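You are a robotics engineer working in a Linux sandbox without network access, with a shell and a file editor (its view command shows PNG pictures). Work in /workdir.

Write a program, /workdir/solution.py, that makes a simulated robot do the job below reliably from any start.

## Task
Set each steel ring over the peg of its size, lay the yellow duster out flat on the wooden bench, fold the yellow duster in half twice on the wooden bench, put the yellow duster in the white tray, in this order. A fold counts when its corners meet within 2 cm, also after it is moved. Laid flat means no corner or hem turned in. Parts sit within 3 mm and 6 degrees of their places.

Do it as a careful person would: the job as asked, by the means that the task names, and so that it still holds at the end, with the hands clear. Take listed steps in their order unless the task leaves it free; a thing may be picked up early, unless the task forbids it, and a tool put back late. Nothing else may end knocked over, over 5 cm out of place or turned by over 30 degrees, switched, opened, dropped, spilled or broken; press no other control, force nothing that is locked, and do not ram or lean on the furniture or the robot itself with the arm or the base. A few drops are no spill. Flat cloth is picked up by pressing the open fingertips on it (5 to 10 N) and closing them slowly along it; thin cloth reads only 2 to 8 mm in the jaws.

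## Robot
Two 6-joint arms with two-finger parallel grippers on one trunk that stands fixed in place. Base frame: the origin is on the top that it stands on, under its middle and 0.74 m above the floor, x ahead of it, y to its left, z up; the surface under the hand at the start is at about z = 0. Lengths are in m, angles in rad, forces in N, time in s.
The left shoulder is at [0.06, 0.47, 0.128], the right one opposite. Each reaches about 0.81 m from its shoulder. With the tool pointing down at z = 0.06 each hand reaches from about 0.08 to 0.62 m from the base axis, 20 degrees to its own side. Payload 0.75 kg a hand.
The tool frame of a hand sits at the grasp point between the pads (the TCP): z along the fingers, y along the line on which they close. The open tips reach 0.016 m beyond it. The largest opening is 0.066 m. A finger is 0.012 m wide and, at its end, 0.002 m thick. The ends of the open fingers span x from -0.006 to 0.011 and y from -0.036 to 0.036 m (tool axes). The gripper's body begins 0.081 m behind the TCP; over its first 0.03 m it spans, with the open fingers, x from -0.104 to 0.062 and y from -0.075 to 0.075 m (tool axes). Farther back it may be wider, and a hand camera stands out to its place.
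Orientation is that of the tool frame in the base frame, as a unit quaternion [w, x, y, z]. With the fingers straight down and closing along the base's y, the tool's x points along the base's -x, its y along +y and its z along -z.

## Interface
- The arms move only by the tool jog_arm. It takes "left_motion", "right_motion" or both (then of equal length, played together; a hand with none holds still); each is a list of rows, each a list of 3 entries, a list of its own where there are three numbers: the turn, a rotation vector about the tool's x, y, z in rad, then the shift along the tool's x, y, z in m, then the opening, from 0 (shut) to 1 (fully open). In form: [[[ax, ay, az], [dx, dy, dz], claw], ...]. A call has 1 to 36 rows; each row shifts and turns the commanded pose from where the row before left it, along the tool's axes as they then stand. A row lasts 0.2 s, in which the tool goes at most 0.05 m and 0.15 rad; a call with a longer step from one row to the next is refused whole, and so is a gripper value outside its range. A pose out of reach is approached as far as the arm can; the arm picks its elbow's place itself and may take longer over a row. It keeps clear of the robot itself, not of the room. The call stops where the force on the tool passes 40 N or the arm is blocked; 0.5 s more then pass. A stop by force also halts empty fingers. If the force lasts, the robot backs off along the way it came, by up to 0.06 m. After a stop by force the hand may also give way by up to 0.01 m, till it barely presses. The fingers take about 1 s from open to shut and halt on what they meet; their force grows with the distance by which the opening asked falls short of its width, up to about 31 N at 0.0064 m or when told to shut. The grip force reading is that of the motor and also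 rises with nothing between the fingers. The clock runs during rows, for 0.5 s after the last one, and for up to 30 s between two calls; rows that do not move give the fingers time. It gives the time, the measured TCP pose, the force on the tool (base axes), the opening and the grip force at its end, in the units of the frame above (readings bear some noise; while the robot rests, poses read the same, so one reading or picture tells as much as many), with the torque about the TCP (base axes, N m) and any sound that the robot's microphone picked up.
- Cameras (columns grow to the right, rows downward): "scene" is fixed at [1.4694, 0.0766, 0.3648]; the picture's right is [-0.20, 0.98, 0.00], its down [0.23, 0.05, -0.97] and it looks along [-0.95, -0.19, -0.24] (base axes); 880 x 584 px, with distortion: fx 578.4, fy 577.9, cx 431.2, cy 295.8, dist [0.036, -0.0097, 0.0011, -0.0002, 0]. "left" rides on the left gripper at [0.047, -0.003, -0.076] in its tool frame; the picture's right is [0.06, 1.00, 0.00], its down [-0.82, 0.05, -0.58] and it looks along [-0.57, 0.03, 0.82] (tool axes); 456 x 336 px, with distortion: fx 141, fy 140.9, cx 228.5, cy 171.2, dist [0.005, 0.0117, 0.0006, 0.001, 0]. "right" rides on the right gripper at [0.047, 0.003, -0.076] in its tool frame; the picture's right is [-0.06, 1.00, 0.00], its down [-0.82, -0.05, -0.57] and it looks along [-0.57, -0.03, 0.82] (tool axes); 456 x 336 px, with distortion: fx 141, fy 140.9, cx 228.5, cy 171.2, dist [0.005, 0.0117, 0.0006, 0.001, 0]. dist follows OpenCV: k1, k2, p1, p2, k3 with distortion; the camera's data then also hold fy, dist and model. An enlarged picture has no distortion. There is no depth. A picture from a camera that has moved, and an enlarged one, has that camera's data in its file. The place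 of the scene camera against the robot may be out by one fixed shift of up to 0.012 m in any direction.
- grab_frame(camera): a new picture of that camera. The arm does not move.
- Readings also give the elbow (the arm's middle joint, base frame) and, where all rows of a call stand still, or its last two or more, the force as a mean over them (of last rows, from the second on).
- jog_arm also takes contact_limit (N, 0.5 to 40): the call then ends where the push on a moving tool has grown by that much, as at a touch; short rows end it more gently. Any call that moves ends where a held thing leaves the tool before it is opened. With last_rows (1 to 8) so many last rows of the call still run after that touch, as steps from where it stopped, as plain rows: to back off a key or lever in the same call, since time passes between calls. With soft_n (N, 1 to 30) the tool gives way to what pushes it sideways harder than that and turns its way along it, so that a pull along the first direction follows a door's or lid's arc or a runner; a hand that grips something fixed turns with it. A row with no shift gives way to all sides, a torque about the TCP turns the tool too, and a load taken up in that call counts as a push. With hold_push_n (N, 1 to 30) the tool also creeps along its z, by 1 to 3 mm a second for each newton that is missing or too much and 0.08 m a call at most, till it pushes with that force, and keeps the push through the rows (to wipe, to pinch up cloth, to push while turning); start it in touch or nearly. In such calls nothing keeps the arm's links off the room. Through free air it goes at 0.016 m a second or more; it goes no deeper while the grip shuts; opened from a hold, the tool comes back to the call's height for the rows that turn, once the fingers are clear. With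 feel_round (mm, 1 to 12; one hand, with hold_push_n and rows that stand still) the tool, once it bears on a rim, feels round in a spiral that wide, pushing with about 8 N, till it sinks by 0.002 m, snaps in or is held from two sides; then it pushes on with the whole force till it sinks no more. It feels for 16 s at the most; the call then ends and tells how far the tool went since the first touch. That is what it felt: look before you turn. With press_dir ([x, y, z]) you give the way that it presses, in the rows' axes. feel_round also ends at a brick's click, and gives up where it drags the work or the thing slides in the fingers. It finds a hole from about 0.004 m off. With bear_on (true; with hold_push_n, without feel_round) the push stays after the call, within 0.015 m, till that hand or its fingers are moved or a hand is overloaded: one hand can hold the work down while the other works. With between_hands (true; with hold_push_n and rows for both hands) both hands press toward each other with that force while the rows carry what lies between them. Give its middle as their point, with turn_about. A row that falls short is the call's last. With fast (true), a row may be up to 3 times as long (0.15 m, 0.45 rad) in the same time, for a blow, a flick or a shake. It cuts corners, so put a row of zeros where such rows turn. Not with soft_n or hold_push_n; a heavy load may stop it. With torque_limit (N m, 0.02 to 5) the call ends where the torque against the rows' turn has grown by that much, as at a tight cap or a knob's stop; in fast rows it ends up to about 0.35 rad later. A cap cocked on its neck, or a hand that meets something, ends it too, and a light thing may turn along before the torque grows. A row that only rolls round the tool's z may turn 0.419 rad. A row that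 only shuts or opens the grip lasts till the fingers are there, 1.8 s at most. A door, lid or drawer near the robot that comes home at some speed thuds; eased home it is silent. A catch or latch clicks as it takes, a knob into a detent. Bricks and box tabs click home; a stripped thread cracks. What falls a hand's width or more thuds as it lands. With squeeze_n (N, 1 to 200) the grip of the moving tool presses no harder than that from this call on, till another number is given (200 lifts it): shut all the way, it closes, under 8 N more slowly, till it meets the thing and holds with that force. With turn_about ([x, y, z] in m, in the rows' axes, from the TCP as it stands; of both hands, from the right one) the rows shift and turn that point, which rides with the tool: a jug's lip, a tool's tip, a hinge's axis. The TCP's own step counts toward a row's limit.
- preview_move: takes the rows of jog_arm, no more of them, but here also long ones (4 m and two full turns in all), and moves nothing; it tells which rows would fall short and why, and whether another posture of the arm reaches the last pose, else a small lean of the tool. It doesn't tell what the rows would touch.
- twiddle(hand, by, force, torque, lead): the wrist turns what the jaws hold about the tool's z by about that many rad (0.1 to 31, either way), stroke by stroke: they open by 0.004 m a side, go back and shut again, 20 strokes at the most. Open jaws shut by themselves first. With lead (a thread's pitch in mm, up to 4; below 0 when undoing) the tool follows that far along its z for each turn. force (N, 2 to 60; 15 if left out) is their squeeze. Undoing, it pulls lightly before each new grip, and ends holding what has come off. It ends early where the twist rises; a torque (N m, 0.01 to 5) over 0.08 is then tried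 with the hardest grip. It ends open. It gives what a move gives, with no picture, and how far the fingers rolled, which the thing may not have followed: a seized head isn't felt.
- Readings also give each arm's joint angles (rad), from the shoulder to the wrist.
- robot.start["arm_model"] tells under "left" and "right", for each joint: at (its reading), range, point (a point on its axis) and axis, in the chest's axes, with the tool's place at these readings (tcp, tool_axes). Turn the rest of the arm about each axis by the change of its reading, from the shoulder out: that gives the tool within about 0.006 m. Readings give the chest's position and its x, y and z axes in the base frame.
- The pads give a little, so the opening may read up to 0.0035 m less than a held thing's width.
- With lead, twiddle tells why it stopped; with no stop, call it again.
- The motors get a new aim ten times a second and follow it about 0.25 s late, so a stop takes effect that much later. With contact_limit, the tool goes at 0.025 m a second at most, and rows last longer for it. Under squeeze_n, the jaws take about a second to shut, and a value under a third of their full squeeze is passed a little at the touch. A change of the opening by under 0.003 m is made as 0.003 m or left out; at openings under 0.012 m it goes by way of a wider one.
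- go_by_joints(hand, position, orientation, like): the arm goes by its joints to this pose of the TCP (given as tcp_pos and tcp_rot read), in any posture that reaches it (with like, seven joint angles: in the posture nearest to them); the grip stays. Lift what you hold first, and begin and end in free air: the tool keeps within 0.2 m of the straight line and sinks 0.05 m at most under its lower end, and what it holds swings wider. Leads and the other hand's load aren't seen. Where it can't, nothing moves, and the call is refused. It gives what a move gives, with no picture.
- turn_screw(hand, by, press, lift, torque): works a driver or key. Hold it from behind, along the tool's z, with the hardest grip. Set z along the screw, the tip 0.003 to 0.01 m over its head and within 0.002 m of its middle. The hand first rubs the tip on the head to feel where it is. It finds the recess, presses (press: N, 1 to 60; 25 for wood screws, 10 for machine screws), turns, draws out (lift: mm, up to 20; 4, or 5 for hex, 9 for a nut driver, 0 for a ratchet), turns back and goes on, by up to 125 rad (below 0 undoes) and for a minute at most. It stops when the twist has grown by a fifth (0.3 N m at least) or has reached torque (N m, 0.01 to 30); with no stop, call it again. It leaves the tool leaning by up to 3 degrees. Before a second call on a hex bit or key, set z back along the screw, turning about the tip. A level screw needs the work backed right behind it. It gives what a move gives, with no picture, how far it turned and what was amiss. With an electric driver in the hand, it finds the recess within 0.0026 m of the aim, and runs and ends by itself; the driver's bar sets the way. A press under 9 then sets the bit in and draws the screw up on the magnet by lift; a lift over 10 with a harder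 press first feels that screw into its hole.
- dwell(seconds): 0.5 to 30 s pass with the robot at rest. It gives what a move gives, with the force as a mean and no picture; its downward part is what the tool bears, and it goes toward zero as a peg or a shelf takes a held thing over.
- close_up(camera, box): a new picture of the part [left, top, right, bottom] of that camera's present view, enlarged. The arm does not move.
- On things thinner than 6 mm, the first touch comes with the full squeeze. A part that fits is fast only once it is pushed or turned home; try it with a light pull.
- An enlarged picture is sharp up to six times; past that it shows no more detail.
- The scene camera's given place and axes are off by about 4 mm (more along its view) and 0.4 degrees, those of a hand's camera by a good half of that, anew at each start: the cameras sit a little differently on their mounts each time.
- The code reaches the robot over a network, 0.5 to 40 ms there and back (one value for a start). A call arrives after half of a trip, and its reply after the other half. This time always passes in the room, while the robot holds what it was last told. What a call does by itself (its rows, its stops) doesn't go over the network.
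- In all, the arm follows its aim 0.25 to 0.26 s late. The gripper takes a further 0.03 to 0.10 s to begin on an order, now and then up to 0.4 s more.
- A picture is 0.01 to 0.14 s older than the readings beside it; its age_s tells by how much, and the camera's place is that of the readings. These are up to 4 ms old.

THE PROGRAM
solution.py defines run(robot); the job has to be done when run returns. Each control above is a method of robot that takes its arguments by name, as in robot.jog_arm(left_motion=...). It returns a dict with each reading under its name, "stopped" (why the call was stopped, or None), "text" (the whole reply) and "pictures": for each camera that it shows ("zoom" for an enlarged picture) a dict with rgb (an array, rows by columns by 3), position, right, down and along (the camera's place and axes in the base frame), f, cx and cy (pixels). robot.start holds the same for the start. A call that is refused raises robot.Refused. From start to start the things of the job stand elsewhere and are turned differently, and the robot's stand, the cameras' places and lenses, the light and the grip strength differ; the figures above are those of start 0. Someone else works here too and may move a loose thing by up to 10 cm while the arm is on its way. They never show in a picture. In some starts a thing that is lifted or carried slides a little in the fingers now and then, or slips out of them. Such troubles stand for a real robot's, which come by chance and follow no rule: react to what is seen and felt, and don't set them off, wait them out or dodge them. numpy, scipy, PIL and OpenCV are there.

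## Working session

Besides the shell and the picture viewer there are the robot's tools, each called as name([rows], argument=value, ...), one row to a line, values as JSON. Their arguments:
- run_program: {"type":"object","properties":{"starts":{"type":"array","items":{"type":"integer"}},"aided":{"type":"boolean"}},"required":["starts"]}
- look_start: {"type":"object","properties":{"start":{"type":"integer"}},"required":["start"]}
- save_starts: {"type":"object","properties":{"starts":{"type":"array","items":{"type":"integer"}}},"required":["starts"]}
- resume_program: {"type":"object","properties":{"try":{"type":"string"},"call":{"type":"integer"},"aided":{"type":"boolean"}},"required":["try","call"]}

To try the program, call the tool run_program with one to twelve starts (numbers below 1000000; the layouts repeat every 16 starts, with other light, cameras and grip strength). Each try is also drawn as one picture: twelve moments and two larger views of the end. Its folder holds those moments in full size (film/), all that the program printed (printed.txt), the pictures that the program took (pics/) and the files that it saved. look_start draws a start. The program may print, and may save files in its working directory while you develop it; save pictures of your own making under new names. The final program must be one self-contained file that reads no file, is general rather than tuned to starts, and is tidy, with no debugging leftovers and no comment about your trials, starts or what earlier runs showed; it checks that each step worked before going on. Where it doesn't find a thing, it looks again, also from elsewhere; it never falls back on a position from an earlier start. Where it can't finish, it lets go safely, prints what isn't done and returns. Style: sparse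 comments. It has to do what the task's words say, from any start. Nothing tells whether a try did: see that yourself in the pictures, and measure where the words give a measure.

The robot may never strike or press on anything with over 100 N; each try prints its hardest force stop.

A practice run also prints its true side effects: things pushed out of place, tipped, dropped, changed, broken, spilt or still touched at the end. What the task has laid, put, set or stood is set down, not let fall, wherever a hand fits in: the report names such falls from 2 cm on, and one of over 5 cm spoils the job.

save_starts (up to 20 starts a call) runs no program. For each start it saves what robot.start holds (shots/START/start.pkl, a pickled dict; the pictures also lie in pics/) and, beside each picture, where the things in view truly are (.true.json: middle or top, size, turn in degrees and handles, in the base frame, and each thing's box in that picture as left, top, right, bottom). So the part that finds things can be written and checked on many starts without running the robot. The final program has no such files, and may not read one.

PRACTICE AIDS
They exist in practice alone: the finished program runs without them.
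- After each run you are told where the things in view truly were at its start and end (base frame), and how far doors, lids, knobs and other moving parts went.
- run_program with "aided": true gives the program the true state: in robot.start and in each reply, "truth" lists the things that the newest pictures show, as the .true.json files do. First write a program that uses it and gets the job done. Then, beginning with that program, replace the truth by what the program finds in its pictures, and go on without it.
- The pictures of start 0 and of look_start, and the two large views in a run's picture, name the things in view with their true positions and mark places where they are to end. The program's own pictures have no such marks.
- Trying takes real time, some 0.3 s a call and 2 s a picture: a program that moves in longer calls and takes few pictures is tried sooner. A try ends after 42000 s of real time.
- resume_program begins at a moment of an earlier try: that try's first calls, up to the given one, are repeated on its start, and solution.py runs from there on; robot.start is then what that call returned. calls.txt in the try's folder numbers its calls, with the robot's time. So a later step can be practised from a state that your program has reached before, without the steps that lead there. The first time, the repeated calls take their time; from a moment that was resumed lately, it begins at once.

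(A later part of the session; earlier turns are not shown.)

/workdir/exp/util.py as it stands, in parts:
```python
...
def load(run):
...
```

```bash
cd /workdir && for f in exp/cl0.py exp/cl1.py exp/r3.py exp/res.py exp/mock.py exp/off.py exp/util.py; do echo "=== $f"; cat $f; done
```

```text
=== exp/cl0.py

OFF=np.zeros(3)
def corners(tag=''): return np.array(dev_cloth(tag)['own_corners'])+OFF
def shot(b,h,p,zoom,tag):
    DEV['tag']=tag; return b.picture(h,np.array(p,float),zoom)
def outline(view,centre,half):
    places,logs,valid=view.plan(at(centre,.002),half); hue=yellowness(logs); red=logs[...,0]-logs[...,1]
    wood=valid&(red>.08)&(abs(hue)<.2); hue=hue-(np.median(hue[wood]) if wood.any() else 0)
    m=cv2.morphologyEx(((hue>.15)&(red>-.08)&valid&(logs.max(2)>3.9)).astype(np.uint8),cv2.MORPH_OPEN,np.ones((2,2)))
    cs=cv2.findContours(m,cv2.RETR_EXTERNAL,cv2.CHAIN_APPROX_NONE)[0]
    if not cs: return None
    c=max(cs,key=cv2.contourArea)[:,0]; c=gaussian_filter1d(places[c[:,1],c[:,0],:2],1,axis=0,mode='wrap')
    c=np.r_[c,c[:1]]; s=np.r_[0,np.cumsum(norm(np.diff(c,axis=0)))]; t=np.arange(0,s[-1],.001); c=np.c_[np.interp(t,s,c[:,0]),np.interp(t,s,c[:,1])]
    return c[::-1] if (c[:,0]*np.roll(c[:,1],-1)-c[:,1]*np.roll(c[:,0],-1)).sum()<0 else c
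def tip_near(view,guess,rad=0.04):
    c=outline(view,guess,.12)
    if c is None: return None
    a,d=unit(np.roll(c,25,0)-c),unit(np.roll(c,-25,0)-c); ang=np.arctan2(d[:,0]*a[:,1]-d[:,1]*a[:,0],(a*d).sum(1))%(2*np.pi)
    i=(ang+(norm(c-guess[:2])/rad)**2).argmin()
    if ang[i]>2.4 or norm(c[i]-guess[:2])>rad: return None
    return c[i],unit(np.roll(c,40,0)-np.roll(c,5,0))[i],unit(np.roll(c,-40,0)-np.roll(c,-5,0))[i]
def rot2(v,a): return np.array([v[0]*np.cos(a)-v[1]*np.sin(a),v[0]*np.sin(a)+v[1]*np.cos(a)])
def take(b,h,k,u,tag,yaw=None):
    b.travel({h:h.pose(at(k[:2]+u*.02,0),yaw,spot=eye(.19,.2))},grip=JAW,hold=1)
    r=tip_near(shot(b,h,at(k[:2]+u*.02,0),2,tag),k); log('TIP',tag,k,u,r)
    return r or (k[:2],rot2(u,.78),rot2(u,-.78))
=== exp/cl1.py

FLOOR={}
def tips(h): n=h.now; return n[:3]+TIP*axes_of(n)[:,2]
def tip_pose(h,p,yaw,tilt=0.,roll=0.):
    """the fingertips' lowest edge at p"""
    P=h.pose(np.asarray(p,float),yaw,tilt,spot=(0,0,TIP),spare=.005); P[5]=roll
    P[:3]=p-axes_of(P)@[.005*np.clip(P[4]/.2,-1,1),0,TIP]
    return P
def across(u,yaw0):
    yaw=heading(u)+np.pi/2
    return yaw0+wrap(yaw+np.pi*(np.cos(yaw-yaw0)<0)-yaw0)
def look(b,C,yaw0,tag):
    """C: hand -> (guess, inward)"""
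    b.travel({h:h.pose(at(k[:2]+u*.015,0),across(u,yaw0[h]),spot=eye(.19,.2)) for h,(k,u) in C.items()},grip=JAW,hold=1); out={}
    for h,(k,u) in C.items():
        r=tip_near(shot(b,h,at(k[:2]+u*.015,0),2.4,tag),k); log('TIP',tag,k,u,r); out[h]=(r[0],unit(r[1]+r[2])) if r else (k[:2],u)
    return out
def pinch(b,C,yaw0,o=.033,gap=.004,roll=.04,push=8.,share=1.,tag='',tilt={},layers=1):
    P={}
    for h,(k,u) in C.items():
        yaw=across(u,yaw0[h]); P[h]=tip_pose(h,at(k[:2]+u*(o/2-gap),0),yaw,tilt.get(h,0.),(roll+(layers-1)*.0016/o)*np.sign(level(yaw+np.pi/2)[:2]@u))
    b.ease({h:moved(p,(.008+.003*layers)*UP) for h,p in P.items()},.003,grip=o)
    b.move({h:moved(h.aim,(p[2]+.001*layers+FLOOR.get(h,.001)-h.now[2])*UP) for h,p in P.items()},speed=.04)
    for _ in range(5):
        soft={h:moved(h.aim,-(push+1-max(2.,h.force[2]))/2500*UP) for h in P if h.force[2]<push-1.5}
        if not soft: break
        b.move(soft)
    info={h:f'z {(h.now[2]-P[h][2])*1000:.1f} F {h.force[2]} roll {(h.now[5]-P[h][5])*1000:.0f}' for h in P}
    for h in P:
        if layers==1: FLOOR[h]=h.now[2]-P[h][2]-.0008
    n=int(o/.006)+1
    b.play({h:[(moved(h.aim,at(C[h][1],0)*o*(share-.5)*s),(1-s)*o/JAW) for s in list(np.arange(1,n+1)/n)+[1,1]] for h in P})
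    w={h:h.width for h in P}
    b.move({h:[moved(h.aim,.014*UP),moved(h.aim,.04*UP+at(C[h][1],0)*.008)] for h in P},speed=.1)
    for h in P: log('PINCH',tag,h.side,info[h],'w',round(w[h]*1000,1),round(h.width*1000,1)); shot(b,h,tips(h),3,tag+' up')
    return {h:h.width>.0009 for h in P}
def lay_tips(b,C,z=.005,wipe=.03,reach=.016,opening=.012,tag='lay'):
    """C: hand -> (where the tip is to lie, inward)"""
    P={h:tip_pose(h,at(k[:2]+u*reach,z+FLOOR.get(h,0)),h.aim[3],h.aim[4]) for h,(k,u) in C.items()}
    b.move({h:moved(p,.012*UP) for h,p in P.items()},speed=.12)
    b.move({h:p+(h.aim-h.now)*[1,1,1,0,0,0] for h,p in P.items()},speed=.08)
    for h in P: log('LAY',h.side,(h.now-P[h])*1000,h.force)
    dev_scene(b,np.mean([tips(h) for h in P],0),3,tag+' down'); corners(tag+' down')
    b.play({h:[(moved(h.aim,-at(C[h][1],0)*d+up*UP),opening/JAW) for d,up in [(opening/2,0),(opening/2,0)]+[(opening/2+wipe*s,0) for s in (.25,.5,.75,1)]+[(opening/2+wipe,.025),(opening/2+wipe,.05)]] for h in P})
def side_corners(b,axis,order):
    """the two corners furthest along axis; the left hand's is the one furthest along order"""
    K=corners(); i=np.argsort(K[:,:2]@axis)[2:]; c=K.mean(0); i=i[np.argsort(K[i,:2]@order)]
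    return {h:(k[:2],unit((c-k)[:2])) for h,k in ((b.left,K[i[1]]),(b.right,K[i[0]]))}
def relay(b,yc,W=.256,XN=.15,tag='relay',v=.18):
    def two(x,z,a,t,w=W): return {h:tip_pose(h,[x,yc+h.sign*w/2,z],-h.sign*a,t) for h in b.hands}
    def go(*legs,**k): b.move({h:[l[h] for l in legs] for h in b.hands},**k)
    go(two(.35,.15,1.0,.3),two(.38,.31,1.2,.6),two(.54,.305,1.2,.9),hold=1); dev_scene(b,[.5,yc,.17],2,tag+' hang'); corners(tag+' hang')
    go(two(.46,.255,1.35,.7),two(.34,.16,1.7,.45),two(XN+.08,.06,2.1,.2),two(XN+.035,.03,2.3,0),speed=v)
    log('HOLDS',b.left.width,b.right.width)
    lay_tips(b,{h:(np.array([XN,yc+h.sign*(W/2+.0113)]),unit(np.array([1.,-h.sign]))) for h in b.hands},tag=tag)
def carry(b,T,spin,tilts,z,tag,top=.125,reach=.016):
    """folds: T: hand -> (target tip, inward there); spin: hand -> change of yaw; tilts: hand -> (middle, end)"""
    legs={}
    for h,(k,u) in T.items():
        a=h.aim; p=(a[:3]+TIP*axes_of(a)[:,2])[:2]; q=k+u*reach
        legs[h]=[tip_pose(h,at(p+(q-p)*s,hh),a[3]+spin[h]*s,np.interp(s,[0,.5,1],[a[4],*tilts[h]])) for s,hh in ((.12,.55*top),(.3,.88*top),(.5,top),(.7,.8*top),(.92,z+.03))]
    b.move(legs,speed=.15); lay_tips(b,T,z=z,reach=reach,tag=tag)
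def overview(b,tag,c,d=.44):
    L,R=b.hands; b.travel({L:L.pose(at(c,0),-np.pi/2,.3,spot=eye(d,.15)),R:R.pose(np.array([.27,-.3,.22]))},grip=JAW)
    v=shot(b,L,at(c,0),1.8,tag); corners(tag); return v
=== exp/r3.py
def run(robot):
    b=resume_body(robot,'010'); L,R=b.hands; Y={L:-.8,R:.8}; X_,Y_=np.eye(2); yc=.075
    C=look(b,side_corners(b,X_,Y_),Y,'look'); pinch(b,C,Y,tag='p'); relay(b,yc)
    N=look(b,side_corners(b,-X_,Y_),{L:-2.3,R:2.3},'near'); overview(b,'flat',[.3,yc])
    C=look(b,side_corners(b,X_,Y_),Y,'far'); pinch(b,C,Y,tag='f1')
    carry(b,N,{L:-1.57,R:1.57},{L:(.4,0),R:(.4,0)},.007,'f1')
    v=overview(b,'fold1',[.23,yc],.36); K=corners(); i=np.argsort(K[:,1]); rt,lf=K[i[:2]].mean(0)[:2],K[i[2:]].mean(0)[:2]; ey=unit(lf-rt); ex=rot2(ey,-np.pi/2)
    def tip(k,u):
        r=tip_near(v,k); log('TIP',k,r); return (r[0] if r else k),unit(u)
    C={L:tip(rt+ex*.143,ey-ex),R:tip(rt,ex+ey)}; T={L:tip(lf+ex*.143,-ex-ey),R:tip(lf,ex-ey)}
    Y={L:.8,R:-.8}; t={L:-.45,R:.45}
    b.travel({h:tip_pose(h,at(k+u*.015,.05),across(u,Y[h]),t[h]) for h,(k,u) in C.items()},.06)
    pinch(b,C,Y,o=.038,gap=.005,tag='f2',tilt=t,layers=2)
    carry(b,T,{L:-1.57,R:1.57},{L:(-.45,-.45),R:(.45,.5)},.012,'f2',reach=.018)
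    b.shift(R,[0,-.15,.04]); overview(b,'fold2',lf+(ex-ey)*.07,.3)
    K=corners(); u=unit(ex-ey); C=look(b,{L:(K[(K[:,:2]@u).argmin()],u)},{L:-2.3},'stack'); C={L:(C[L][0],u)}
    pinch(b,C,{L:-2.3},o=.054,gap=.006,tag='tr',layers=4)
    tc=np.array(dev_truth('duster tray')['centre'][:2])+OFF[:2]; p=tips(L)[:2]; yaw=L.aim[3]; w=unit(np.array([-1.,-1.]))
    b.move({L:[tip_pose(L,at(p+u*.05,.13),yaw),tip_pose(L,at(p+u*.1,.23),yaw)]},speed=.15); dev_scene(b,tips(L)-.09*UP,3,'carry'); corners('carry')
    b.move({L:[tip_pose(L,at(tc+w*s,z),-np.pi/4) for s,z in ((.11,.23),(.11,.2),(.04,.14),(-.04,.06),(-.07,.035))]},speed=.16)
    lay_tips(b,{L:(tc-w*.1,w)},z=.016,reach=.025,opening=.02,wipe=.012,tag='tray')
    b.travel({L:L.pose(at(tc,0),None,0,spot=eye(.3))},grip=JAW); shot(b,L,at(tc,0),2,'tray'); corners('tray')
=== exp/res.py

def records(path):
    out=[]
    with open(path,'rb') as f:
        while True:
            try: out.append(pickle.load(f))
            except Exception: return out
def resume_body(robot,run):
    """Body as it stood in that run at the time of robot.start."""
    now=robot.start; run=f'/workdir/runs/{run}_start{START}'
    robot.start=pickle.load(open(f'/workdir/shots/{START}/start.pkl','rb')); b=Body(robot); b.note(now); t=now['time']
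    m=min(records(run+'/moves.pkl'),key=lambda m:abs(m['r']['time']-t)); P=records(run+'/log.pkl')
    for h in b.hands:
        h.sent=m['sent'][h.side]; h.grip=0. if h.width<.012 else h.width/JAW if h.width<.064 else 1.
        h.errors=min((e for e in P if e['cam']==h.side),key=lambda e:abs(e['t']-t))['errors'].copy()
    for e in P:
        if e['t']<=t+.01: dev_merge(e)
    DEV['t']=t; dev_note(b,now); DEV['n']=0
    for l in open(run+'/log.txt'):
        if l.startswith('OFF'): OFF[:]=[float(v) for v in l.split('[')[1].split(']')[0].split()]
    log('OFF',OFF)
    return b
=== exp/mock.py
"""Kinematic stand-in with a crude renderer for smoke tests: python3 exp/mock.py START"""
import sys, os, pickle, json, numpy as np, importlib.util, cv2
from scipy.spatial.transform import Rotation as Rot
class Refused(Exception): pass
NM={'eight':8,'twelve':12,'sixteen':16,'twenty':20,'twenty-four':24,'thirty':30}
OD=dict(zip((30,24,20,16,12,8),(.0534,.0473,.0423,.0373,.0322,.0272))); PP=dict(zip((30,24,20,16,12,8),(0,.0611,.1167,.1673,.2128,.2533)))
class Robot:
    Refused=Refused
    def __init__(s,n):
        s.start=pickle.load(open(f'/workdir/shots/{n%16}/start.pkl','rb')); T={}
        for c in ('scene','left','right'):
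            d=json.load(open(f'/workdir/shots/{n%16}/pics/000_{c}.true.json'))
            for t in (d if isinstance(d,list) else d.get('things',d)): T[t['name']]=t
        T.setdefault('ring stand',dict(name='ring stand',centre=[.53,-.3,.02]))
        s.start['truth']=list(T.values()); s.t=0; s.calls=0; s.pics=0; s.T=T
        s.rings={NM[t['name'].split()[0]]:t for t in T.values() if 'setting ring' in t['name']}; s.sy=[t for t in T.values() if 'ring stand' in t['name']][0]['centre'][1]
        s.p={h:np.array(s.start[h+'_tcp_pos']) for h in('left','right')}; s.R={}; s.w={h:.066 for h in s.p}; s.held={}; s.m={}
        for h in s.p:
            w,x,y,z=s.start[h+'_tcp_rot']; R=s.R[h]=Rot.from_quat([x,y,z,w]).as_matrix(); c=s.start['pictures'][h]
            s.m[h]=((c['position']-s.p[h])@R,R.T@np.c_[c['right'],c['down'],c['along']])
        s.cloth=np.array([t for t in T.values() if 'yellow duster' in t['name']][0]['own_corners'])
    def reply(s,**k):
        if all(t['centre'][2]>.03 for t in s.rings.values()) and not s.held:
            T=[t for t in s.T.values() if 'yellow duster' in t['name']][0]; y=s.sy+.37; T['own_corners']=[[.16,y-.14,0],[.445,y-.14,0],[.445,y+.14,0],[.16,y+.14,0]]; T['lies_open']=.9; T['centre']=[.3,y,0]; s.cloth=np.array(T['own_corners'])
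        r={a:b for a,b in s.start.items() if a!='pictures'}; r.update(time=s.t,stopped=None,text='',pictures={})
        for h in s.p:
            q=Rot.from_matrix(s.R[h]).as_quat(); r[h+'_tcp_pos']=s.p[h].tolist(); r[h+'_tcp_rot']=[q[3],*q[:3]]; r[h+'_width']=max(s.w[h],OD[s.held[h][0]]-.001 if h in s.held else .002)
        r.update(k); s.calls+=1; return r
    def jog_arm(s,left_motion=None,right_motion=None,**o):
        if left_motion and right_motion: assert len(left_motion)==len(right_motion)
        k=3 if o.get('fast') else 1; json.dumps([left_motion,right_motion,o])
        for h,m in (('left',left_motion),('right',right_motion)):
            if not m: continue
            assert 1<=len(m)<=36; n=len(m)
            for a,d,g in m:
                assert np.linalg.norm(d)<=.05*k and 0<=g<=1 and np.linalg.norm(a)<=.15*k,(a,d,g)
                s.p[h]=s.p[h]+s.R[h]@d; s.R[h]=s.R[h]@Rot.from_rotvec(a).as_matrix(); s.w[h]=g*.066
                w=s.p[h]-.2*s.R[h][:,2]-[.06,.47 if h=='left' else -.47,.128]
                if np.linalg.norm(w)>.607: print('FAR',h,s.p[h].round(3),np.linalg.norm(w).round(3),round(s.t,1))
                if h in s.held:
                    b,l=s.held[h]; c=s.p[h]+s.R[h]@l
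                    if s.w[h]>OD[b]: del s.held[h]; c[2]=.0333 if c[2]>.025 else .007
                    s.rings[b]['centre']=c.tolist()
                else:
                    for b,t in s.rings.items():
                        l=(t['centre']-s.p[h])@s.R[h]
                        if s.w[h]<OD[b] and np.linalg.norm(l-[0,0,.01])<.012: s.held[h]=(b,l)
        s.t+=n*.2+.5; return s.reply()
    def go_by_joints(s,**k): json.dumps(k); return s.reply()
    def dwell(s,seconds): s.t+=seconds; return s.reply()
    def close_up(s,camera,box):
        c=s.start['pictures'][camera]; H,W=c['rgb'].shape[:2]; assert 0<=box[0]<box[2]<=W and 0<=box[1]<box[3]<=H,box
        s.pics+=1
        if camera=='scene': return dict(pictures={'zoom':c},text='',stopped=None,truth=s.reply()['truth'])
        k=W/(box[2]-box[0]); f=c['f']*k; m=(np.array([c['cx'],c['cy']])-box[:2])*k; pos=s.p[camera]+s.R[camera]@s.m[camera][0]; R=s.R[camera]@s.m[camera][1]
        im=np.zeros((H,W,3),np.uint8); im[:]=(180,135,95); a=np.linspace(0,6.283,48); C=np.c_[np.cos(a),np.sin(a),0*a]
        def poly(P,col,hull=False):
            q=(np.array(P)-pos)@R
            if q[:,2].min()<.02: return
            u=((f*q[:,:2]/q[:,2:]+m)*16).astype(np.int32); cv2.fillPoly(im,[cv2.convexHull(u) if hull else u],col,cv2.LINE_AA,4)
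        for x in np.arange(.365,.69,.033): poly([[x,s.sy-.035,.01],[x+.034,s.sy-.035,.01],[x+.034,s.sy+.195,.01],[x,s.sy+.195,.01]],(130,75,78)); poly([[x,s.sy-.03,.026],[x+.034,s.sy-.03,.026],[x+.034,s.sy+.03,.026],[x,s.sy+.03,.026]],(200,140,85))
        if s.t<float(os.environ.get('TC',1e9)): poly(s.cloth*[1,1,0],(215,185,50),True)
        for b in OD: p=np.array([.41+PP[b],s.sy,0]); r=b/2000-.0005; poly(np.r_[p+C*r+[0,0,.0263],p+C*r+[0,0,.0415]],(70,70,72),True)
        for b,t in sorted(s.rings.items(),key=lambda x:x[1]['centre'][2]):
            p=np.array(t['centre'])+[0,0,.007]; poly(p+C*(OD[b]/2-.0004),(225,225,228)); poly(p+C*(b/2000+.0004),(90,70,60))
        im=np.clip(im+np.random.normal(0,2,im.shape),0,255).astype(np.uint8)
        return dict(text='',stopped=None,truth=s.reply()['truth'],pictures={'zoom':dict(rgb=im,position=pos.tolist(),right=R[:,0],down=R[:,1],along=R[:,2],f=f,cx=m[0],cy=m[1])})
if __name__=='__main__':
    import time
    for n in map(int,sys.argv[1:]):
        d=f'/tmp/mock/000_start{n}'; os.system(f'rm -rf {d}'); os.makedirs(d); os.chdir(d); t0=time.time()
        sp=importlib.util.spec_from_file_location('sol','/workdir/solution.py'); m=importlib.util.module_from_spec(sp); sp.loader.exec_module(m)
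        r=Robot(n); m.run(r); print(n,'time',round(r.t),'calls',r.calls,'pics',r.pics,'cpu',round(time.time()-t0),'rings',len(r.rings))
=== exp/off.py
"""offline helpers: exec(open('/workdir/exp/off.py').read())"""
import sys,time,os,pickle,json; sys.path.insert(0,'/workdir/exp')
from util import *
def log(*a): pass
exec(open('/workdir/src/core.py').read()+open('/workdir/src/see.py').read())
NM={'eight':8,'twelve':12,'sixteen':16,'twenty':20,'twenty-four':24,'thirty':30}
def truth(e): return {NM[t['name'].split()[0]]:t for t in e['truth'] or [] if 'setting ring' in t['name']}
def hands(s):
    st=pickle.load(open(f'/workdir/shots/{s%16}/start.pkl','rb')); return {k:Hand(k,st) for k in ('left','right')}
def view(e,H):
    h=H[e['cam']]; h.read(e['read'])
    if 'errors' in e: h.errors=e['errors']
    return View(pic(e),h)
def dot(im,v,p,c=(0,255,0),r=3):
    for u in v.project(np.atleast_2d(p)): cv2.circle(im,(int(u[0]),int(u[1])),r,c,-1)
np.set_printoptions(precision=4,suppress=True,linewidth=200)
=== exp/util.py
import pickle, cv2, numpy as np, sys, glob, os
from PIL import Image, ImageDraw
def load(run):
    if not run.startswith('/'): run='/workdir/runs/'+run
    L=[]
    with open(run+'/log.pkl','rb') as f:
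        while True:
            try: e=pickle.load(f)
            except Exception: break
            L.append(e)
    return L
def pic(e):
    return dict(e['pic'],rgb=cv2.imdecode(np.frombuffer(e['png'],np.uint8),1))
def grid(items,out='/tmp/a.png',cols=6,w=300,aspect=0.7):
    if os.path.exists(out): os.remove(out)
    h=int(w*aspect); m=Image.new('RGB',(w*cols,h*((len(items)+cols-1)//cols)))
    for k,it in enumerate(items):
        if it is None: continue
        rgb,t=it; i=Image.fromarray(rgb); s=min(w/i.width,h/i.height); i=i.resize((int(i.width*s),int(i.height*s)),Image.LANCZOS); ImageDraw.Draw(i).text((3,3),t,fill=(0,255,0)); m.paste(i,(k%cols*w,k//cols*h))
    m.save(out)
if __name__=='__main__':
    # util.py cols w tagregex runs...
    import re
    cols,w,rx=int(sys.argv[1]),int(sys.argv[2]),sys.argv[3]; items=[]
    for r in sys.argv[4:]:
        r=os.path.basename(r.rstrip('/'))
        row=[(pic(e)['rgb'],f"{r.split('start')[-1]}:{e['n']} {e['tag']}") for e in load(r) if re.search(rx,e['tag']+'#'+str(e['n'])+'#'+e['cam'])]
        items+=row+([None]*(-len(row)%cols) if len(row)>cols//2 else [])
    grid(items,cols=cols,w=w)
```

```bash
cd /workdir && sed -n 60,174p exp/e6.py; ls runs
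```

```text
        h.sent=(at(h.sent[0],h.reading[0][2]-.004),h.sent[1])
    z={h:h.now[2] for h in P}; w={h:h.width for h in P}
    b.move({h:moved(h.aim,.025*UP) for h in P},speed=.1)
    for h in P: log('PINCH',tag,h.side,'o',round(o*1000),'tipz',round((z[h]-TIP)*1000,1),'w',round(w[h]*1000,1),round(h.width*1000,1),'OK' if h.width>.0003 else 'FAIL')
    return {h:(h.width>.0003,D[h],o) for h in P}
def grab(b,h,k,u,tag,kind,o,yaw=None,along=None):
    for t in range(3):
        tip,a,d=take(b,h,k,u,tag,yaw); p,q,s=fingers(kind,tip,a,d,o,along)
        r=pinch(b,{h:(p,q,s,h.bearing(p) if yaw is None else yaw)},tag=f'{tag} {kind}')[h]
        if r[0]: return r+(tip,)
        o=min(JAW,o+.011); K=corners('retry'); k=K[norm(K-at(tip,0)).argmin()]; kind=kind if t==0 else 'across'
    raise Trouble('no pinch')
def release(b,G,mode,rise=.08):
    """G: hand -> (shift when opening, opening)"""
    o=max(g[1] for g in G.values())
    b.move({h:moved(h.aim,(TIP+(.004 if mode=='plain' else -.001)-h.now[2])*UP) for h in G},speed=.06)
    if mode=='plain': b.move({h:h.aim for h in G},grip=.025)
    else: b.play({h:[(moved(h.aim,G[h][0]*s),s*o/JAW) for s in list(np.arange(1,8)/7)+[1]] for h in G})
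    b.move({h:moved(h.aim,rise*UP) for h in G},speed=.12)
def cloth(b,V,stand):
    L,R=b.left,b.right; yc=stand[1]+.37; o=V['o']; Y=np.array([0,1.]); XN=.16
    def P(h,x,y,z,yaw=None,t=0): return h.pose(np.array([x,y,z]),yaw,t,spare=.005)
    def go(*legs,**k): return b.move({L:[l[0] for l in legs],R:[l[1] for l in legs]},**k)
    def overview(tag,c):
        b.travel({L:L.pose(at(c,0),-np.pi/2,.3,spot=eye(.44,.15)),R:P(R,.27,-.3,.22)},grip=JAW)
        shot(b,L,at(c,0),1.8,tag); dev_scene(b,at(c,0),3,tag); return corners(tag)
    dev_scene(b,[.5,.1,0],2,'start'); T=dev_cloth('start'); c=np.array(T['centre']); K=corners(); k=K[2]; u=unit((c-k)[:2]); X=.24
    b.alone(L,L.pose(at(c,0),None,0,spot=eye(.3)),.15,grip=JAW); shot(b,L,c,2,'pile')
    grab(b,L,k,u,'q','across',o)
    b.move({L:[P(L,c[0]-.08,c[1],.2),P(L,X+.03,yc-.09,.42,t=.9)]},hold=1)
    K=corners('hang1'); low=L.now[2]-K[:,2].min()
    b.move({L:[P(L,X+.02,yc-.19,low+.01,t=1.1),P(L,X+.02,yc-.07,low-.04,t=.8),P(L,X,yc+.07,low*.5,t=.5),P(L,X,yc-.12+low*.97,.05,t=.3)]},speed=.18)
    K=corners('drag1'); k=K[norm(K-L.now[:3]).argmax()]; u=unit((L.now[:3]-k)[:2])
    grab(b,R,k,u,'a','across',o,heading(u))
    D=min(.37,norm((L.now-R.now)[:3])+.005); log('D',D)
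    def pair(x,z,y0,d,t=.4,a=np.pi/4,sk=0): return P(L,x+sk,y0+d,z,-a,t),P(R,x,y0,z,a,t)
    y0=yc-.12; a=1.2
    go(pair(.27,.1,y0,D-.02,a=a),pair(.42,.29,y0,D,a=a),hold=1); corners('both')
    go(pair(.42,.22,y0,D,a=a),pair(.30,.14,y0,D,a=a),pair(.18,.05,y0,D,a=a,sk=.02),pair(.14,.03,y0,D,a=a,t=.2,sk=.04),speed=.16)
    release(b,{L:(np.zeros(3),o)},'plain',.12); K=corners('lay1')
    b.move({L:L.pose(np.array([.29,yc+.03,0]),-np.pi/2,.3,spot=eye(.42,.15))},grip=JAW); shot(b,L,[.29,yc+.03,0],1.8,'lay1')
    ia=norm(K-R.now[:3]).argmin(); ib=max(((ia+1)%4,(ia+3)%4),key=lambda i:K[i,0]); log('IB',ia,ib,K[:,0].argmax(),norm(K-K[ib]))
    u=unit((unit(K[ia]-K[ib])+unit(K[(ia+2)%4]-K[ib]))[:2]); e=unit((K[ia]-K[ib])[:2])
    cw=u[0]*e[1]-u[1]*e[0]; log('cw',cw)
    r=grab(b,L,K[ib],u,'b',V['kb'],o,None,e); held=L.aim
    # the hands' yaws once the edge runs along y: the turn that takes e to -y
    yl=L.bearing([.3,yc+.1])+wrap(held[3]+(-np.pi/2-heading(e))-L.bearing([.3,yc+.1])); log('yl',yl)
    if abs(yl-L.bearing([.3,yc+.1]))>2.6: yl=L.bearing([.3,yc+.1])+np.clip(yl-L.bearing([.3,yc+.1]),-2.6,2.6)
    K=corners('got b'); W=.285-norm((K[ia]-R.now[:3])[:2])*.7-r[2]*.35-(r[2]+.005 if V['kb']=='edge' else r[2]*.35+norm((K[ib]-L.now[:3])[:2])*.7)+.005; W=max(W,.19); log('W',W)
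    def lay(W,yl,yr,G,tag,shake):
        def two(x,z,w=W,t=0): return P(L,x,yc+w/2,z,yl,t*np.sign(np.cos(yl+.9))),P(R,x,yc-w/2,z,yr,t*np.sign(np.cos(yr-.9)))
        go((moved(L.aim,.08*UP),moved(R.aim,.08*UP)),two(.3,.2),two(.40,.31,t=.5),hold=1); corners(tag+' hang'); dev_scene(b,[.42,yc,.17],1.8,tag+'hang')
        if shake:
            b.play({h:[(moved(h.aim,[dx,0,dz]),0) for dx,dz in ((-.08,0),(-.08,0),(0,0),(0,0),(-.08,0),(-.08,0),(0,0),(0,0),(0,0))] for h in b.hands},fast=True); corners('shaken')
        go(two(.47,.28,t=.5),two(.37,.2,t=.3),two(XN+.07,.07),two(XN+.012,.03),speed=V['v'])
        dev_scene(b,[.25,yc,0],3,tag+'held'); corners(tag+' held')
        release(b,G,V['rel']); return overview(tag,[.3,yc])
    K=lay(W,yl,np.pi/4,{L:(at(Y,0)*r[2]*.5*(V['kb']=='edge'),r[2]),R:(np.zeros(3),o)},'flat',V['shake'])
    def sort(K):
        i=np.argsort(K[:,0]); n,f=K[i[:2]],K[i[2:]]
        return {L:n[n[:,1].argmax()],R:n[n[:,1].argmin()]},{L:f[f[:,1].argmax()],R:f[f[:,1].argmin()]}
    def both(src,kind,o,tag):
        """pinches two corners; gives hand -> (shift, opening, tcp - tip)"""
        c=corners().mean(0); G={}
        for h in b.hands:
            g=b.other(h); b.travel({g:P(g,src[g][0],src[g][1]+g.sign*.12,.16)}) if g not in G and abs(g.aim[1]-yc)<.2 else 0
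            u=unit((c-src[h])[:2]); tip,a,d=take(b,h,src[h],u,tag); G[h]=(tip,fingers(kind,tip,a,d,o,unit((src[g]-src[h])[:2])))
            b.travel({h:h.pose(at(tip+h.sign*Y*.03,.07))})
        r=pinch(b,{h:G[h][1]+(h.bearing(G[h][0])*.3,) for h in b.hands},tag=f'{tag} {kind}')
        for h in b.hands:
            if not r[h][0]:
                K=corners(); k=K[norm(K-src[h]).argmin()]; x=grab(b,h,k,unit((c-k)[:2]),tag,'edge' if kind=='hem' else kind,min(JAW,o+.011),h.bearing(k)*.3,-h.sign*Y); r[h]=x[:3]; G[h]=(x[3],)
        return {h:(-r[h][1],r[h][2],h.now[:2]-G[h][0]) for h in b.hands}
    if dev_cloth()['lies_open']<.93:
        near,far=sort(K); G=both(near,'across',o,'re'); W=max(.19,.285-sum(abs(g[2][1])+g[1]*.35 for g in G.values())+.005); log('W',W)
        K=lay(W,L.aim[3],R.aim[3],G,'flat2',not V['shake'])
        if dev_cloth()['lies_open']<.85: return
    near,far=sort(K); c=K.mean(0); G=both(far,V['kf'],min(o,.046) if V['kf']!='across' else o,'f1'); legs={}; ex=unit((far[L]+far[R]-near[L]-near[R])[:2])
    for h in b.hands:
        p0=h.aim; off=G[h][2]; q=near[h][:2]+off-2*ex*(off@ex); log('fold to',q)
        legs[h]=[P(h,*(p0[:2]+(q-p0[:2])*s),z,p0[3],V['t']*s*np.sign(np.cos(p0[3]))) for s,z in ((.1,.07),(.3,.115),(.5,.13),(.7,.115),(.92,.065),(1,.03))]
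    b.move(legs,speed=.14,hold=1); b.move({h:legs[h][-1]+(h.aim-h.now)*[1,1,0,0,0,0] for h in b.hands}); corners('fold1 held'); dev_scene(b,at(near[L]/2+near[R]/2,0),3,'f1held')
    release(b,G,V['rel'])
    K=overview('fold1',c[:2]-ex*.07); ey=rot2(ex,np.pi/2); i=np.argsort(K[:,:2]@ey); rt,lf=K[i[:2]].mean(0)[:2],K[i[2:]].mean(0)[:2]
    if max(norm(K[i[0]]-K[i[1]]),norm(K[i[2]]-K[i[3]]))>.07: return
    for t in range(3):
        o2=min(JAW,o+.011*t); m=rt+ex*(o2/2+V['g'])+ey*(.011+.006*t); r=pinch(b,{L:(m-ex*o2/2,m+ex*o2/2,.5,-np.pi/2)},tag='f2')[L]
        if r[0]: break
    p0=L.aim; q=lf+ex*(o2/2+V['g'])-ey*(.011+.006*t)
    b.move({L:[P(L,*(p0[:2]+(q-p0[:2])*s),z,p0[3],V['t']*s) for s,z in ((.1,.07),(.3,.115),(.5,.13),(.7,.115),(.92,.065),(1,.034))]},speed=.14,hold=1)
    corners('fold2 held'); dev_scene(b,at(q,0),3,'f2held'); release(b,{L:(np.zeros(3),o2)},V['rel'])
    K=overview('fold2',lf+ex*.07-ey*.07); k=np.median(K,0)[:2]; dg=unit(ex-ey); n=rot2(dg,np.pi/2); mid=k+(ex-ey)*.072
    p,q={'stack':(k+dg*.036-n*.027,k+dg*.036+n*.027),'straddle':(k+dg*.024-n*.033,k+dg*.024+n*.033),'edge':(k+ex*.04-ey*.012,k+ex*.1-ey*.012),
         'scoop':(k+ex*.07+ey*.015,k+ex*.07-ey*.045),'spine':(k+ex*.07-ey*.16,k+ex*.07-ey*.1),'mid':(mid-ex*.033,mid+ex*.033)}[V['tr']]
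    pinch(b,{L:(p,q,.5,L.bearing(p))},push=9,tag='tr '+V['tr']); yaw=L.aim[3]; p=L.now[:2]; off=mid-p; u=unit(off) if V['tr']!='mid' else -ey; d=max(.08,norm(off)*2)
    tc=np.array(dev_truth('duster tray')['centre'][:2])+OFF[:2]
    b.move({L:[P(L,*(p+u*d*.3),.03+d*.55,yaw),P(L,*(p+u*d*.6),d+.05,yaw)]},speed=.14,hold=1); corners('carry'); dev_scene(b,L.now[:3]-.07*UP,3,'carry')
    e=tc-off
    b.move({L:[P(L,*(e+u*d*.9),d+.05,yaw),P(L,*(e+u*d*.9),d+.005,yaw),P(L,*(e+u*d*.35),.03+d*.4,yaw),P(L,*e,.036,yaw)]},speed=.16)
    b.move({L:L.aim},grip=.04); b.shift(L,.08*UP); b.move({L:L.pose(at(tc,0),None,0,spot=eye(.3))},grip=JAW); shot(b,L,at(tc,0),2,'tray'); corners('tray')
def run(robot):
    b=Body(robot); DEV['truth']=robot.start.get('truth'); i=ORDER.index(START)
    V=dict(o=(.036,.044,.054,.066)[i%4],kb=('across','edge')[i//2%2 if i%4<3 else 0],shake=i%3==0,v=(.12,.22)[i//2%2],rel=('plain','spread')[(i+i//4)%2],kf=('edge','across','hem')[i//4],t=(0,.5)[i//3%2],g=(.05,.008)[i//2%2],tr=('stack','straddle','edge','scoop','spine','mid')[i%6]); log('V',V)
    rings=Rings(b)
    def sync():
        for h in b.hands:
            pos,rot=h.sent; q=Rotation.from_matrix(rot).as_quat(); log('sync',h.now-h.aim)
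            r=b.note(robot.go_by_joints(hand=h.side,position=pos.tolist(),orientation=[q[3],*q[:3]])); dev_note(b,r)
    def rest():
        log('SEATED',rings.seated); OFF[:2]=(rings.stand.place[:3]-dev_peg(30))[:2]; log('OFF',OFF); b.travel({h:h.pose(np.array([.27,.3*h.sign,.22])) for h in b.hands}); sync()
    for f in (rings.run,rest,lambda:cloth(b,V,rings.stand.place)):
        try: f()
        except SystemExit: return
        except Exception: log(traceback.format_exc()); print(traceback.format_exc()[-100:])
ORDER=[16,17,18,19,20,21,22,23,24,25,27,28]
002_start0
003_start0
003_start3
003_start5
004_start0
004_start3
005_start0
005_start1
005_start10
005_start2
005_start7
005_start8
006_start1
006_start10
006_start13
006_start5
006_start7
007_start0
007_start1
007_start10
007_start13
007_start15
007_start2
007_start3
007_start4
007_start5
007_start6
007_start7
007_start9
008_start16
008_start17
008_start18
008_start19
008_start20
008_start21
008_start22
008_start23
008_start24
008_start25
008_start27
008_start28
009_start17
010_start16
010_start17
010_start18
010_start19
010_start20
010_start21
010_start22
010_start23
010_start24
010_start25
010_start27
010_start28
012_start24
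013_start17
014_start24
015_start24
```

```bash
cd /workdir && python3 exp/util.py 6 320 '^(pile|lay1|flat)#.*left' runs/010_start17 runs/010_start18 runs/010_start19 runs/010_start20 runs/010_start21 runs/010_start22 runs/010_start23 runs/010_start24 runs/010_start25 runs/010_start27 && cp /tmp/a.png /tmp/a1.png; python3 exp/util.py 5 380 '.' runs/015_start24; cp /tmp/a.png /tmp/a2.png
```

```text
(no output)
```

View /tmp/a1.png

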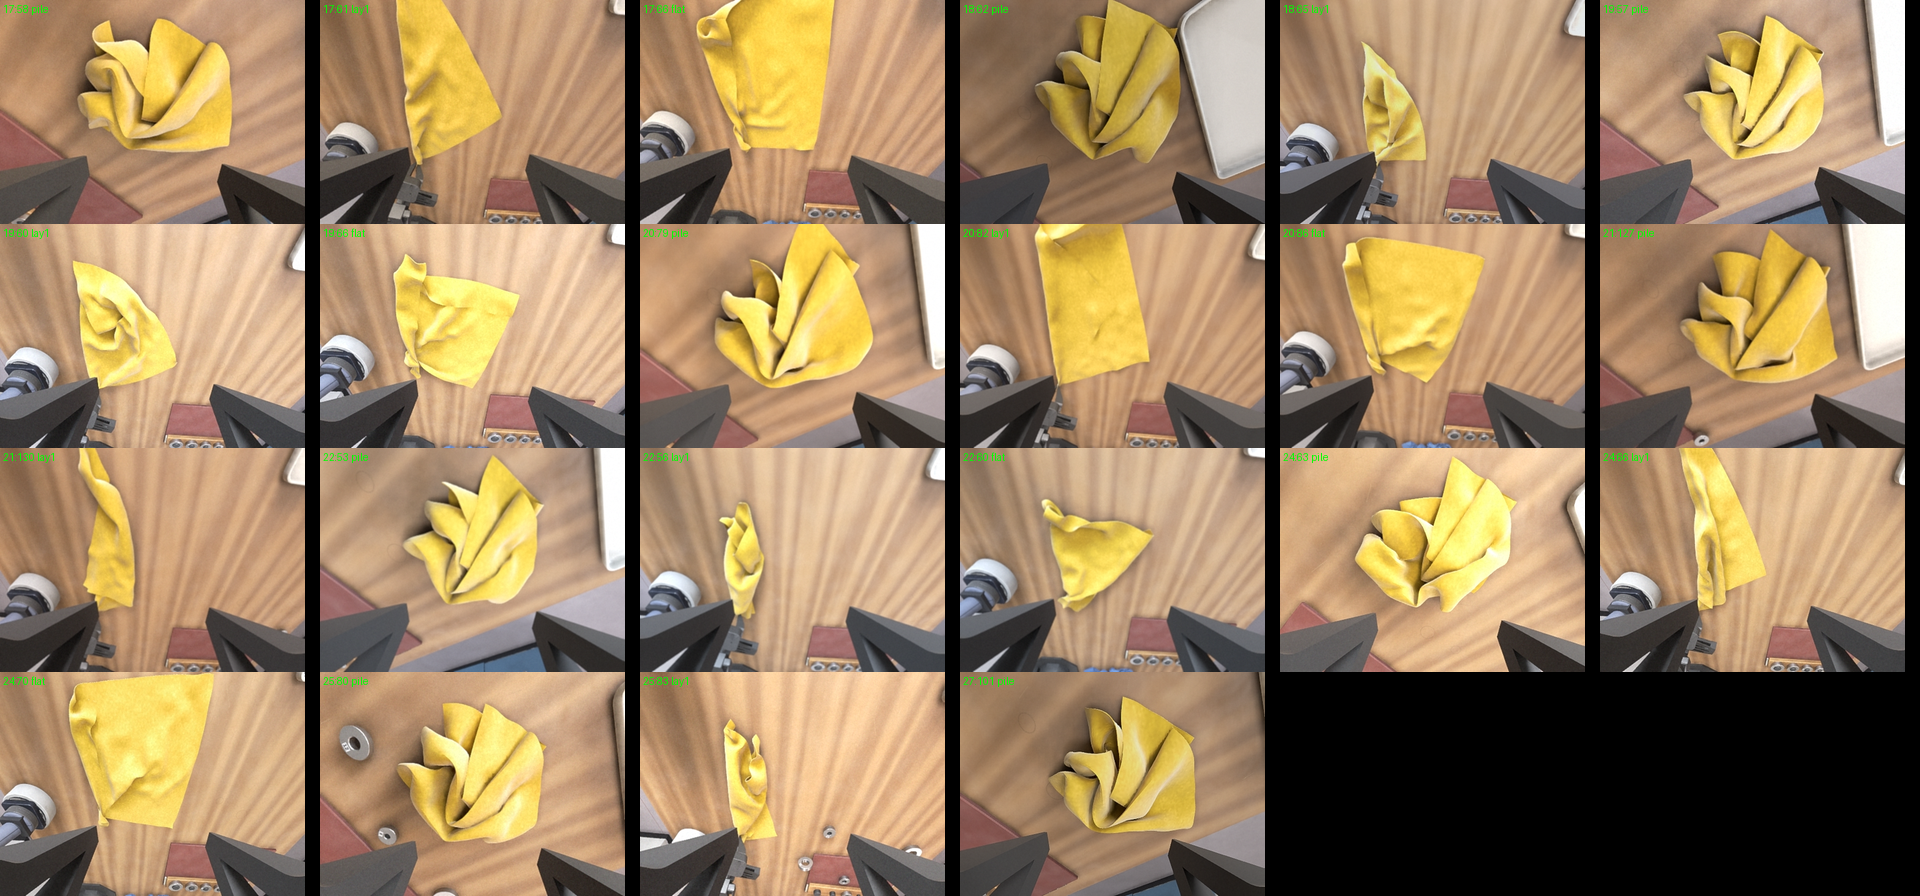

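View /tmp/a2.png

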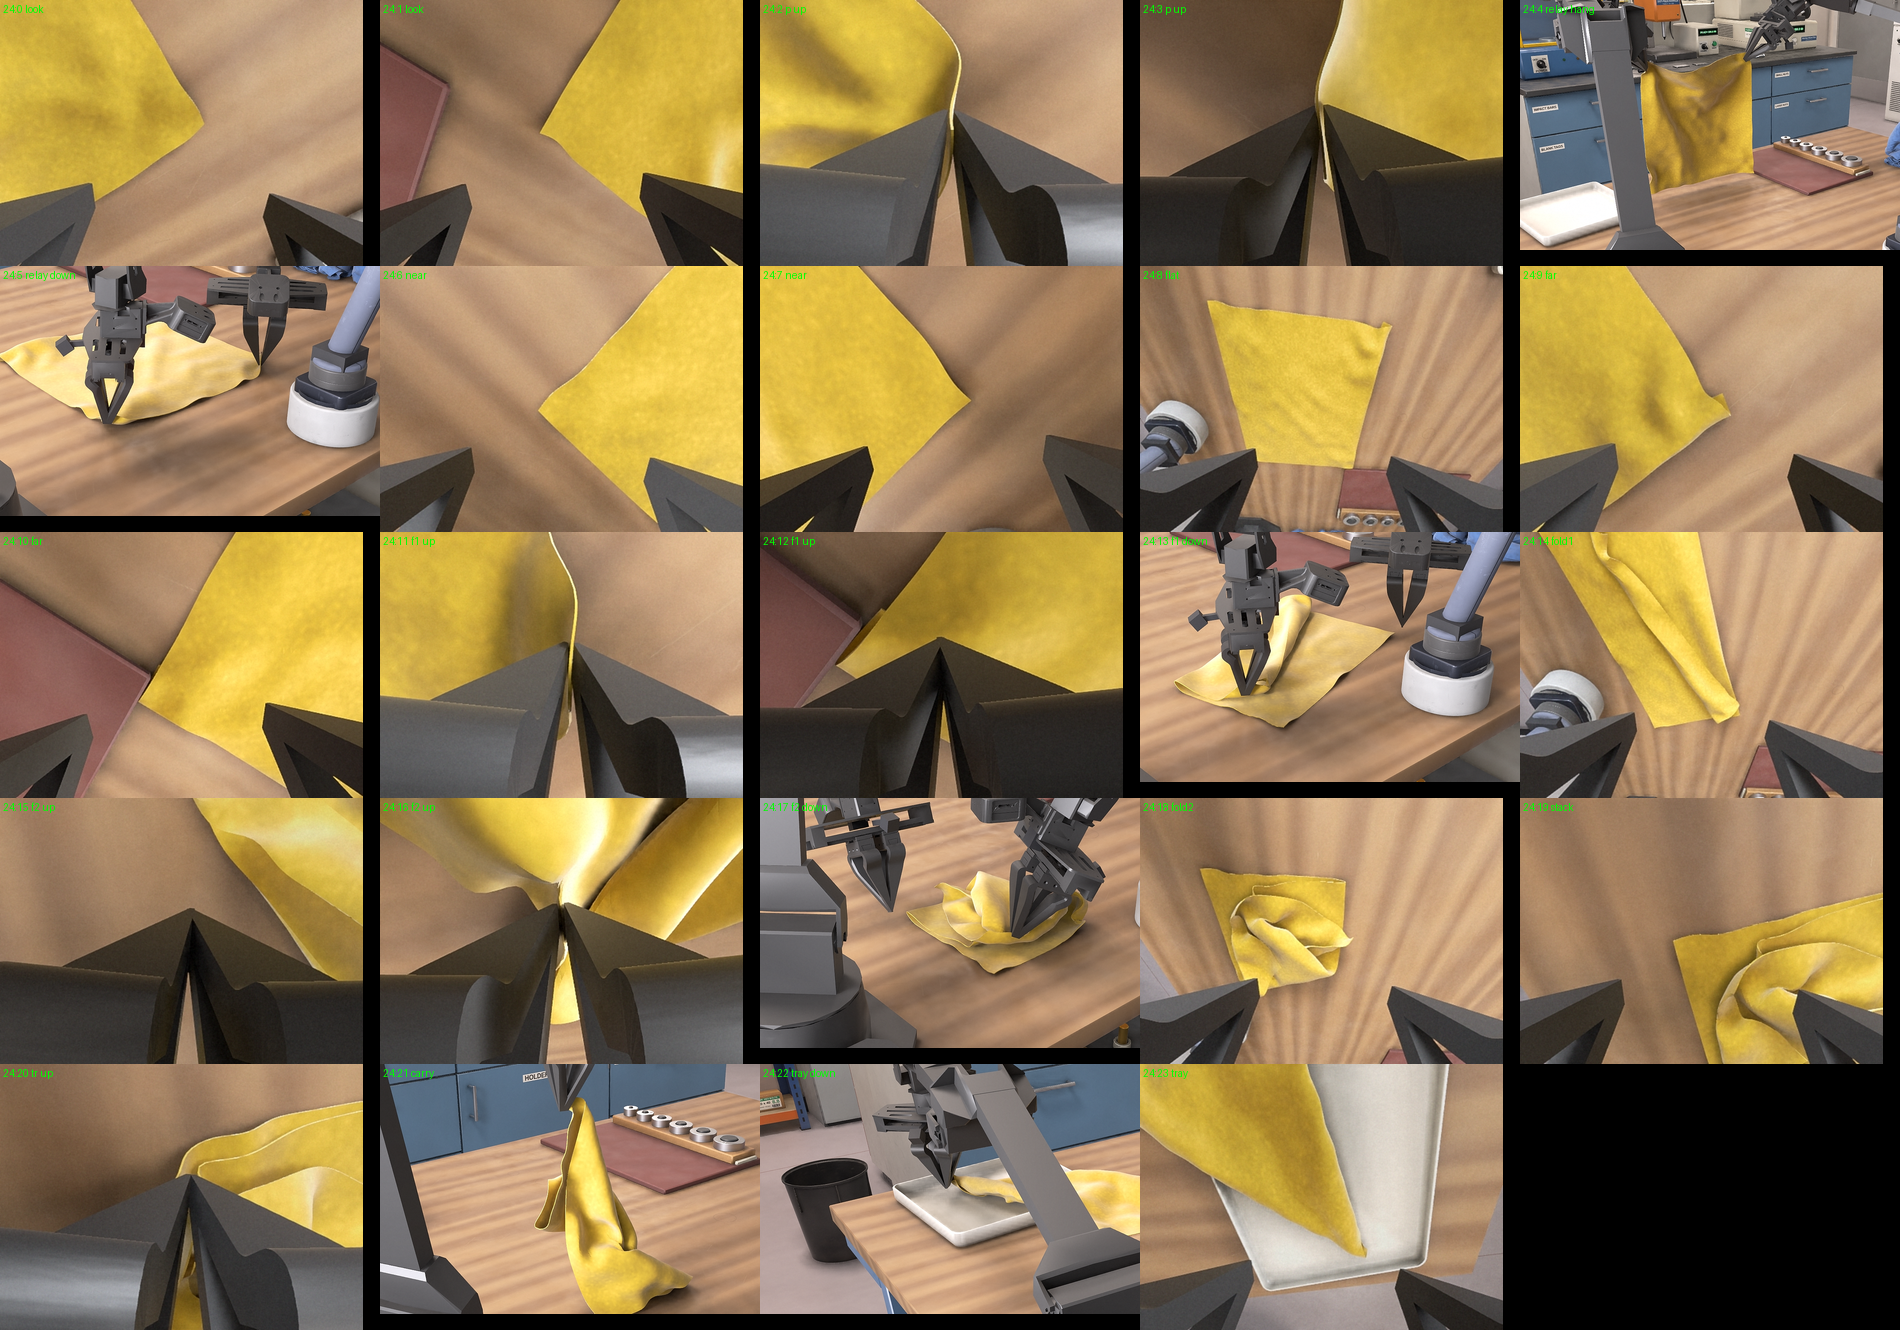

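```bash
cd /workdir && python3 - <<'E'
import glob,pickle,re,collections
C=collections.Counter(); ex={}
for d in sorted(glob.glob('runs/01*')):
    try: f=open(d+'/moves.pkl','rb')
    except: continue
    while True:
        try: m=pickle.load(f)
        except Exception: break
        r=m['r']
        for l in r['text'].split('\n'):
            if l.startswith(('left_', 'right_', 'chest', 'time', 'truth')): continue
            k=re.sub(r'[-\d.]+','#',l)[:150]; C[k]+=1; ex[k]=l[:420]
        if r['stopped']: C['STOP '+re.sub(r'[-\d.]+','#',str(r['stopped']))[:100]]+=1
for k,v in C.most_common(30): print(v,ex.get(k,k))
E
grep -E "DUSTER|LAY|PINCH|HOLDS" runs/015_start24/log.txt | cut -c1-260 | head -20
```

```text
3432 right joints allow a turn about the tool's z of: [3.142, -2.967]
566 left joints allow a turn about the tool's z of: [2.967, -2.967]
123 stops so far: 1, the hardest at 42 N
10 stopped in row 3 (right hand): the held thing left the tool; the commanded pose is now the measured one
10 STOP stopped in row # (right hand): the held thing left the tool; the commanded pose is now the measured 
10 left hand out of reach, approached as far as the arm can: row 2 (row 2: the arm would meet the other arm; short by 0.034 m and 0.035 rad)
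4 STOP stopped in row # (left hand): the force on the tool passed its limit at # N (the readings are from a
3 right hand out of reach, approached as far as the arm can: row 2 (row 2: the arm is stretched; short by 0.008 m and 0.0 rad)
3 right hand out of reach, approached as far as the arm can: row 3 (row 3: the arm can't take that pose from this posture; short by 0.02 m and 0.07 rad)
3 stopped in row 4 (left hand): the force on the tool passed its limit at 41 N (the readings are from after the stop) (hand on the other arm); the commanded pose is now the measured one
3 stopped in row 1 (right hand): the force on the tool passed its limit at 40 N (the readings are from after the stop) (hand on the other arm); the commanded pose is now the measured one
3 STOP stopped in row # (right hand): the force on the tool passed its limit at # N (the readings are from 
3 stopped in row 3 (left hand): the held thing left the tool; the commanded pose is now the measured one
3 STOP stopped in row # (left hand): the held thing left the tool; the commanded pose is now the measured o
2 right hand out of reach, approached as far as the arm can: row 1 (row 1: the arm would meet the robot's body; short by 0.039 m and 0.0 rad)
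1 stopped in row 1 (left hand): the force on the tool passed its limit at 42 N (the readings are from after the stop); the commanded pose is now the measured one
DUSTER  open 0.71 top 0.026 own [[0.155, -0.067, 0.001], [0.361, -0.049, 0.006], [0.379, 0.241, 0.001], [0.194, 0.2, 0.001]] sides [0.207 0.291 0.189 0.27 ] diag [0.381 0.3  ]
PINCH p left z 0.6 F 8.5 roll 1 w 2.0 1.6
PINCH p right z 2.7 F 7.9 roll 4 w 1.6 1.6
DUSTER relay hang open 0.17 top 0.309 own [[0.525, -0.073, 0.02], [0.534, -0.066, 0.307], [0.533, 0.201, 0.3], [0.56, 0.201, 0.023]] sides [0.287 0.267 0.278 0.276] diag [0.392 0.391]
HOLDS 0.0016 0.0016
LAY left [-0.5958  0.6423  0.8785 -2.0683 -1.1942 -6.3228] [ 0.8 -1.3  2.1]
LAY right [-0.529   0.5551  1.3095 -2.4067 -4.89    8.902 ] [-0.2  1.9  2.6]
DUSTER relay down open 0.88 top 0.027 own [[0.373, -0.088, 0.005], [0.156, -0.055, 0.027], [0.168, 0.207, 0.02], [0.401, 0.204, 0.001]] sides [0.221 0.262 0.234 0.293] diag [0.36  0.357]
DUSTER  open 0.89 top 0.016 own [[0.357, -0.104, 0.004], [0.119, -0.095, 0.004], [0.129, 0.2, 0.004], [0.382, 0.188, 0.001]] sides [0.238 0.295 0.253 0.293] diag [0.38  0.386]
DUSTER flat open 0.89 top 0.016 own [[0.357, -0.104, 0.004], [0.119, -0.095, 0.004], [0.129, 0.2, 0.004], [0.382, 0.188, 0.001]] sides [0.238 0.295 0.253 0.293] diag [0.38  0.386]
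DUSTER  open 0.89 top 0.016 own [[0.357, -0.104, 0.004], [0.119, -0.095, 0.004], [0.129, 0.2, 0.004], [0.382, 0.188, 0.001]] sides [0.238 0.295 0.253 0.293] diag [0.38  0.386]
PINCH f1 left z 0.7 F 8.1 roll -0 w 4.0 1.6
PINCH f1 right z 12.7 F 20.7 roll -3 w 0.0 0.0
LAY left [-1.143   0.4     0.2012  3.562  -2.5136 -5.13  ] [-1.3 -1.3  2.6]
LAY right [ 0.6912  0.0664  0.9931 -5.747  -5.3519  6.1487] [1.8 1.1 2.5]
DUSTER f1 down open 0.57 top 0.027 own [[0.31, -0.017, 0.006], [0.144, -0.083, 0.004], [0.063, 0.199, 0.004], [0.137, 0.178, 0.004]] sides [0.179 0.293 0.077 0.261] diag [0.328 0.261]
DUSTER fold1 open 0.57 top 0.027 own [[0.3, 0.004, 0.007], [0.137, -0.066, 0.004], [0.047, 0.212, 0.004], [0.121, 0.204, 0.002]] sides [0.177 0.292 0.074 0.268] diag [0.328 0.27 ]
DUSTER  open 0.57 top 0.027 own [[0.3, 0.004, 0.007], [0.137, -0.066, 0.004], [0.047, 0.212, 0.004], [0.121, 0.204, 0.002]] sides [0.177 0.292 0.074 0.268] diag [0.328 0.27 ]
PINCH f2 left z 1.0 F 8.5 roll 8 w 0.0 0.0
PINCH f2 right z 7.0 F 7.3 roll 6 w 2.0 2.0
```

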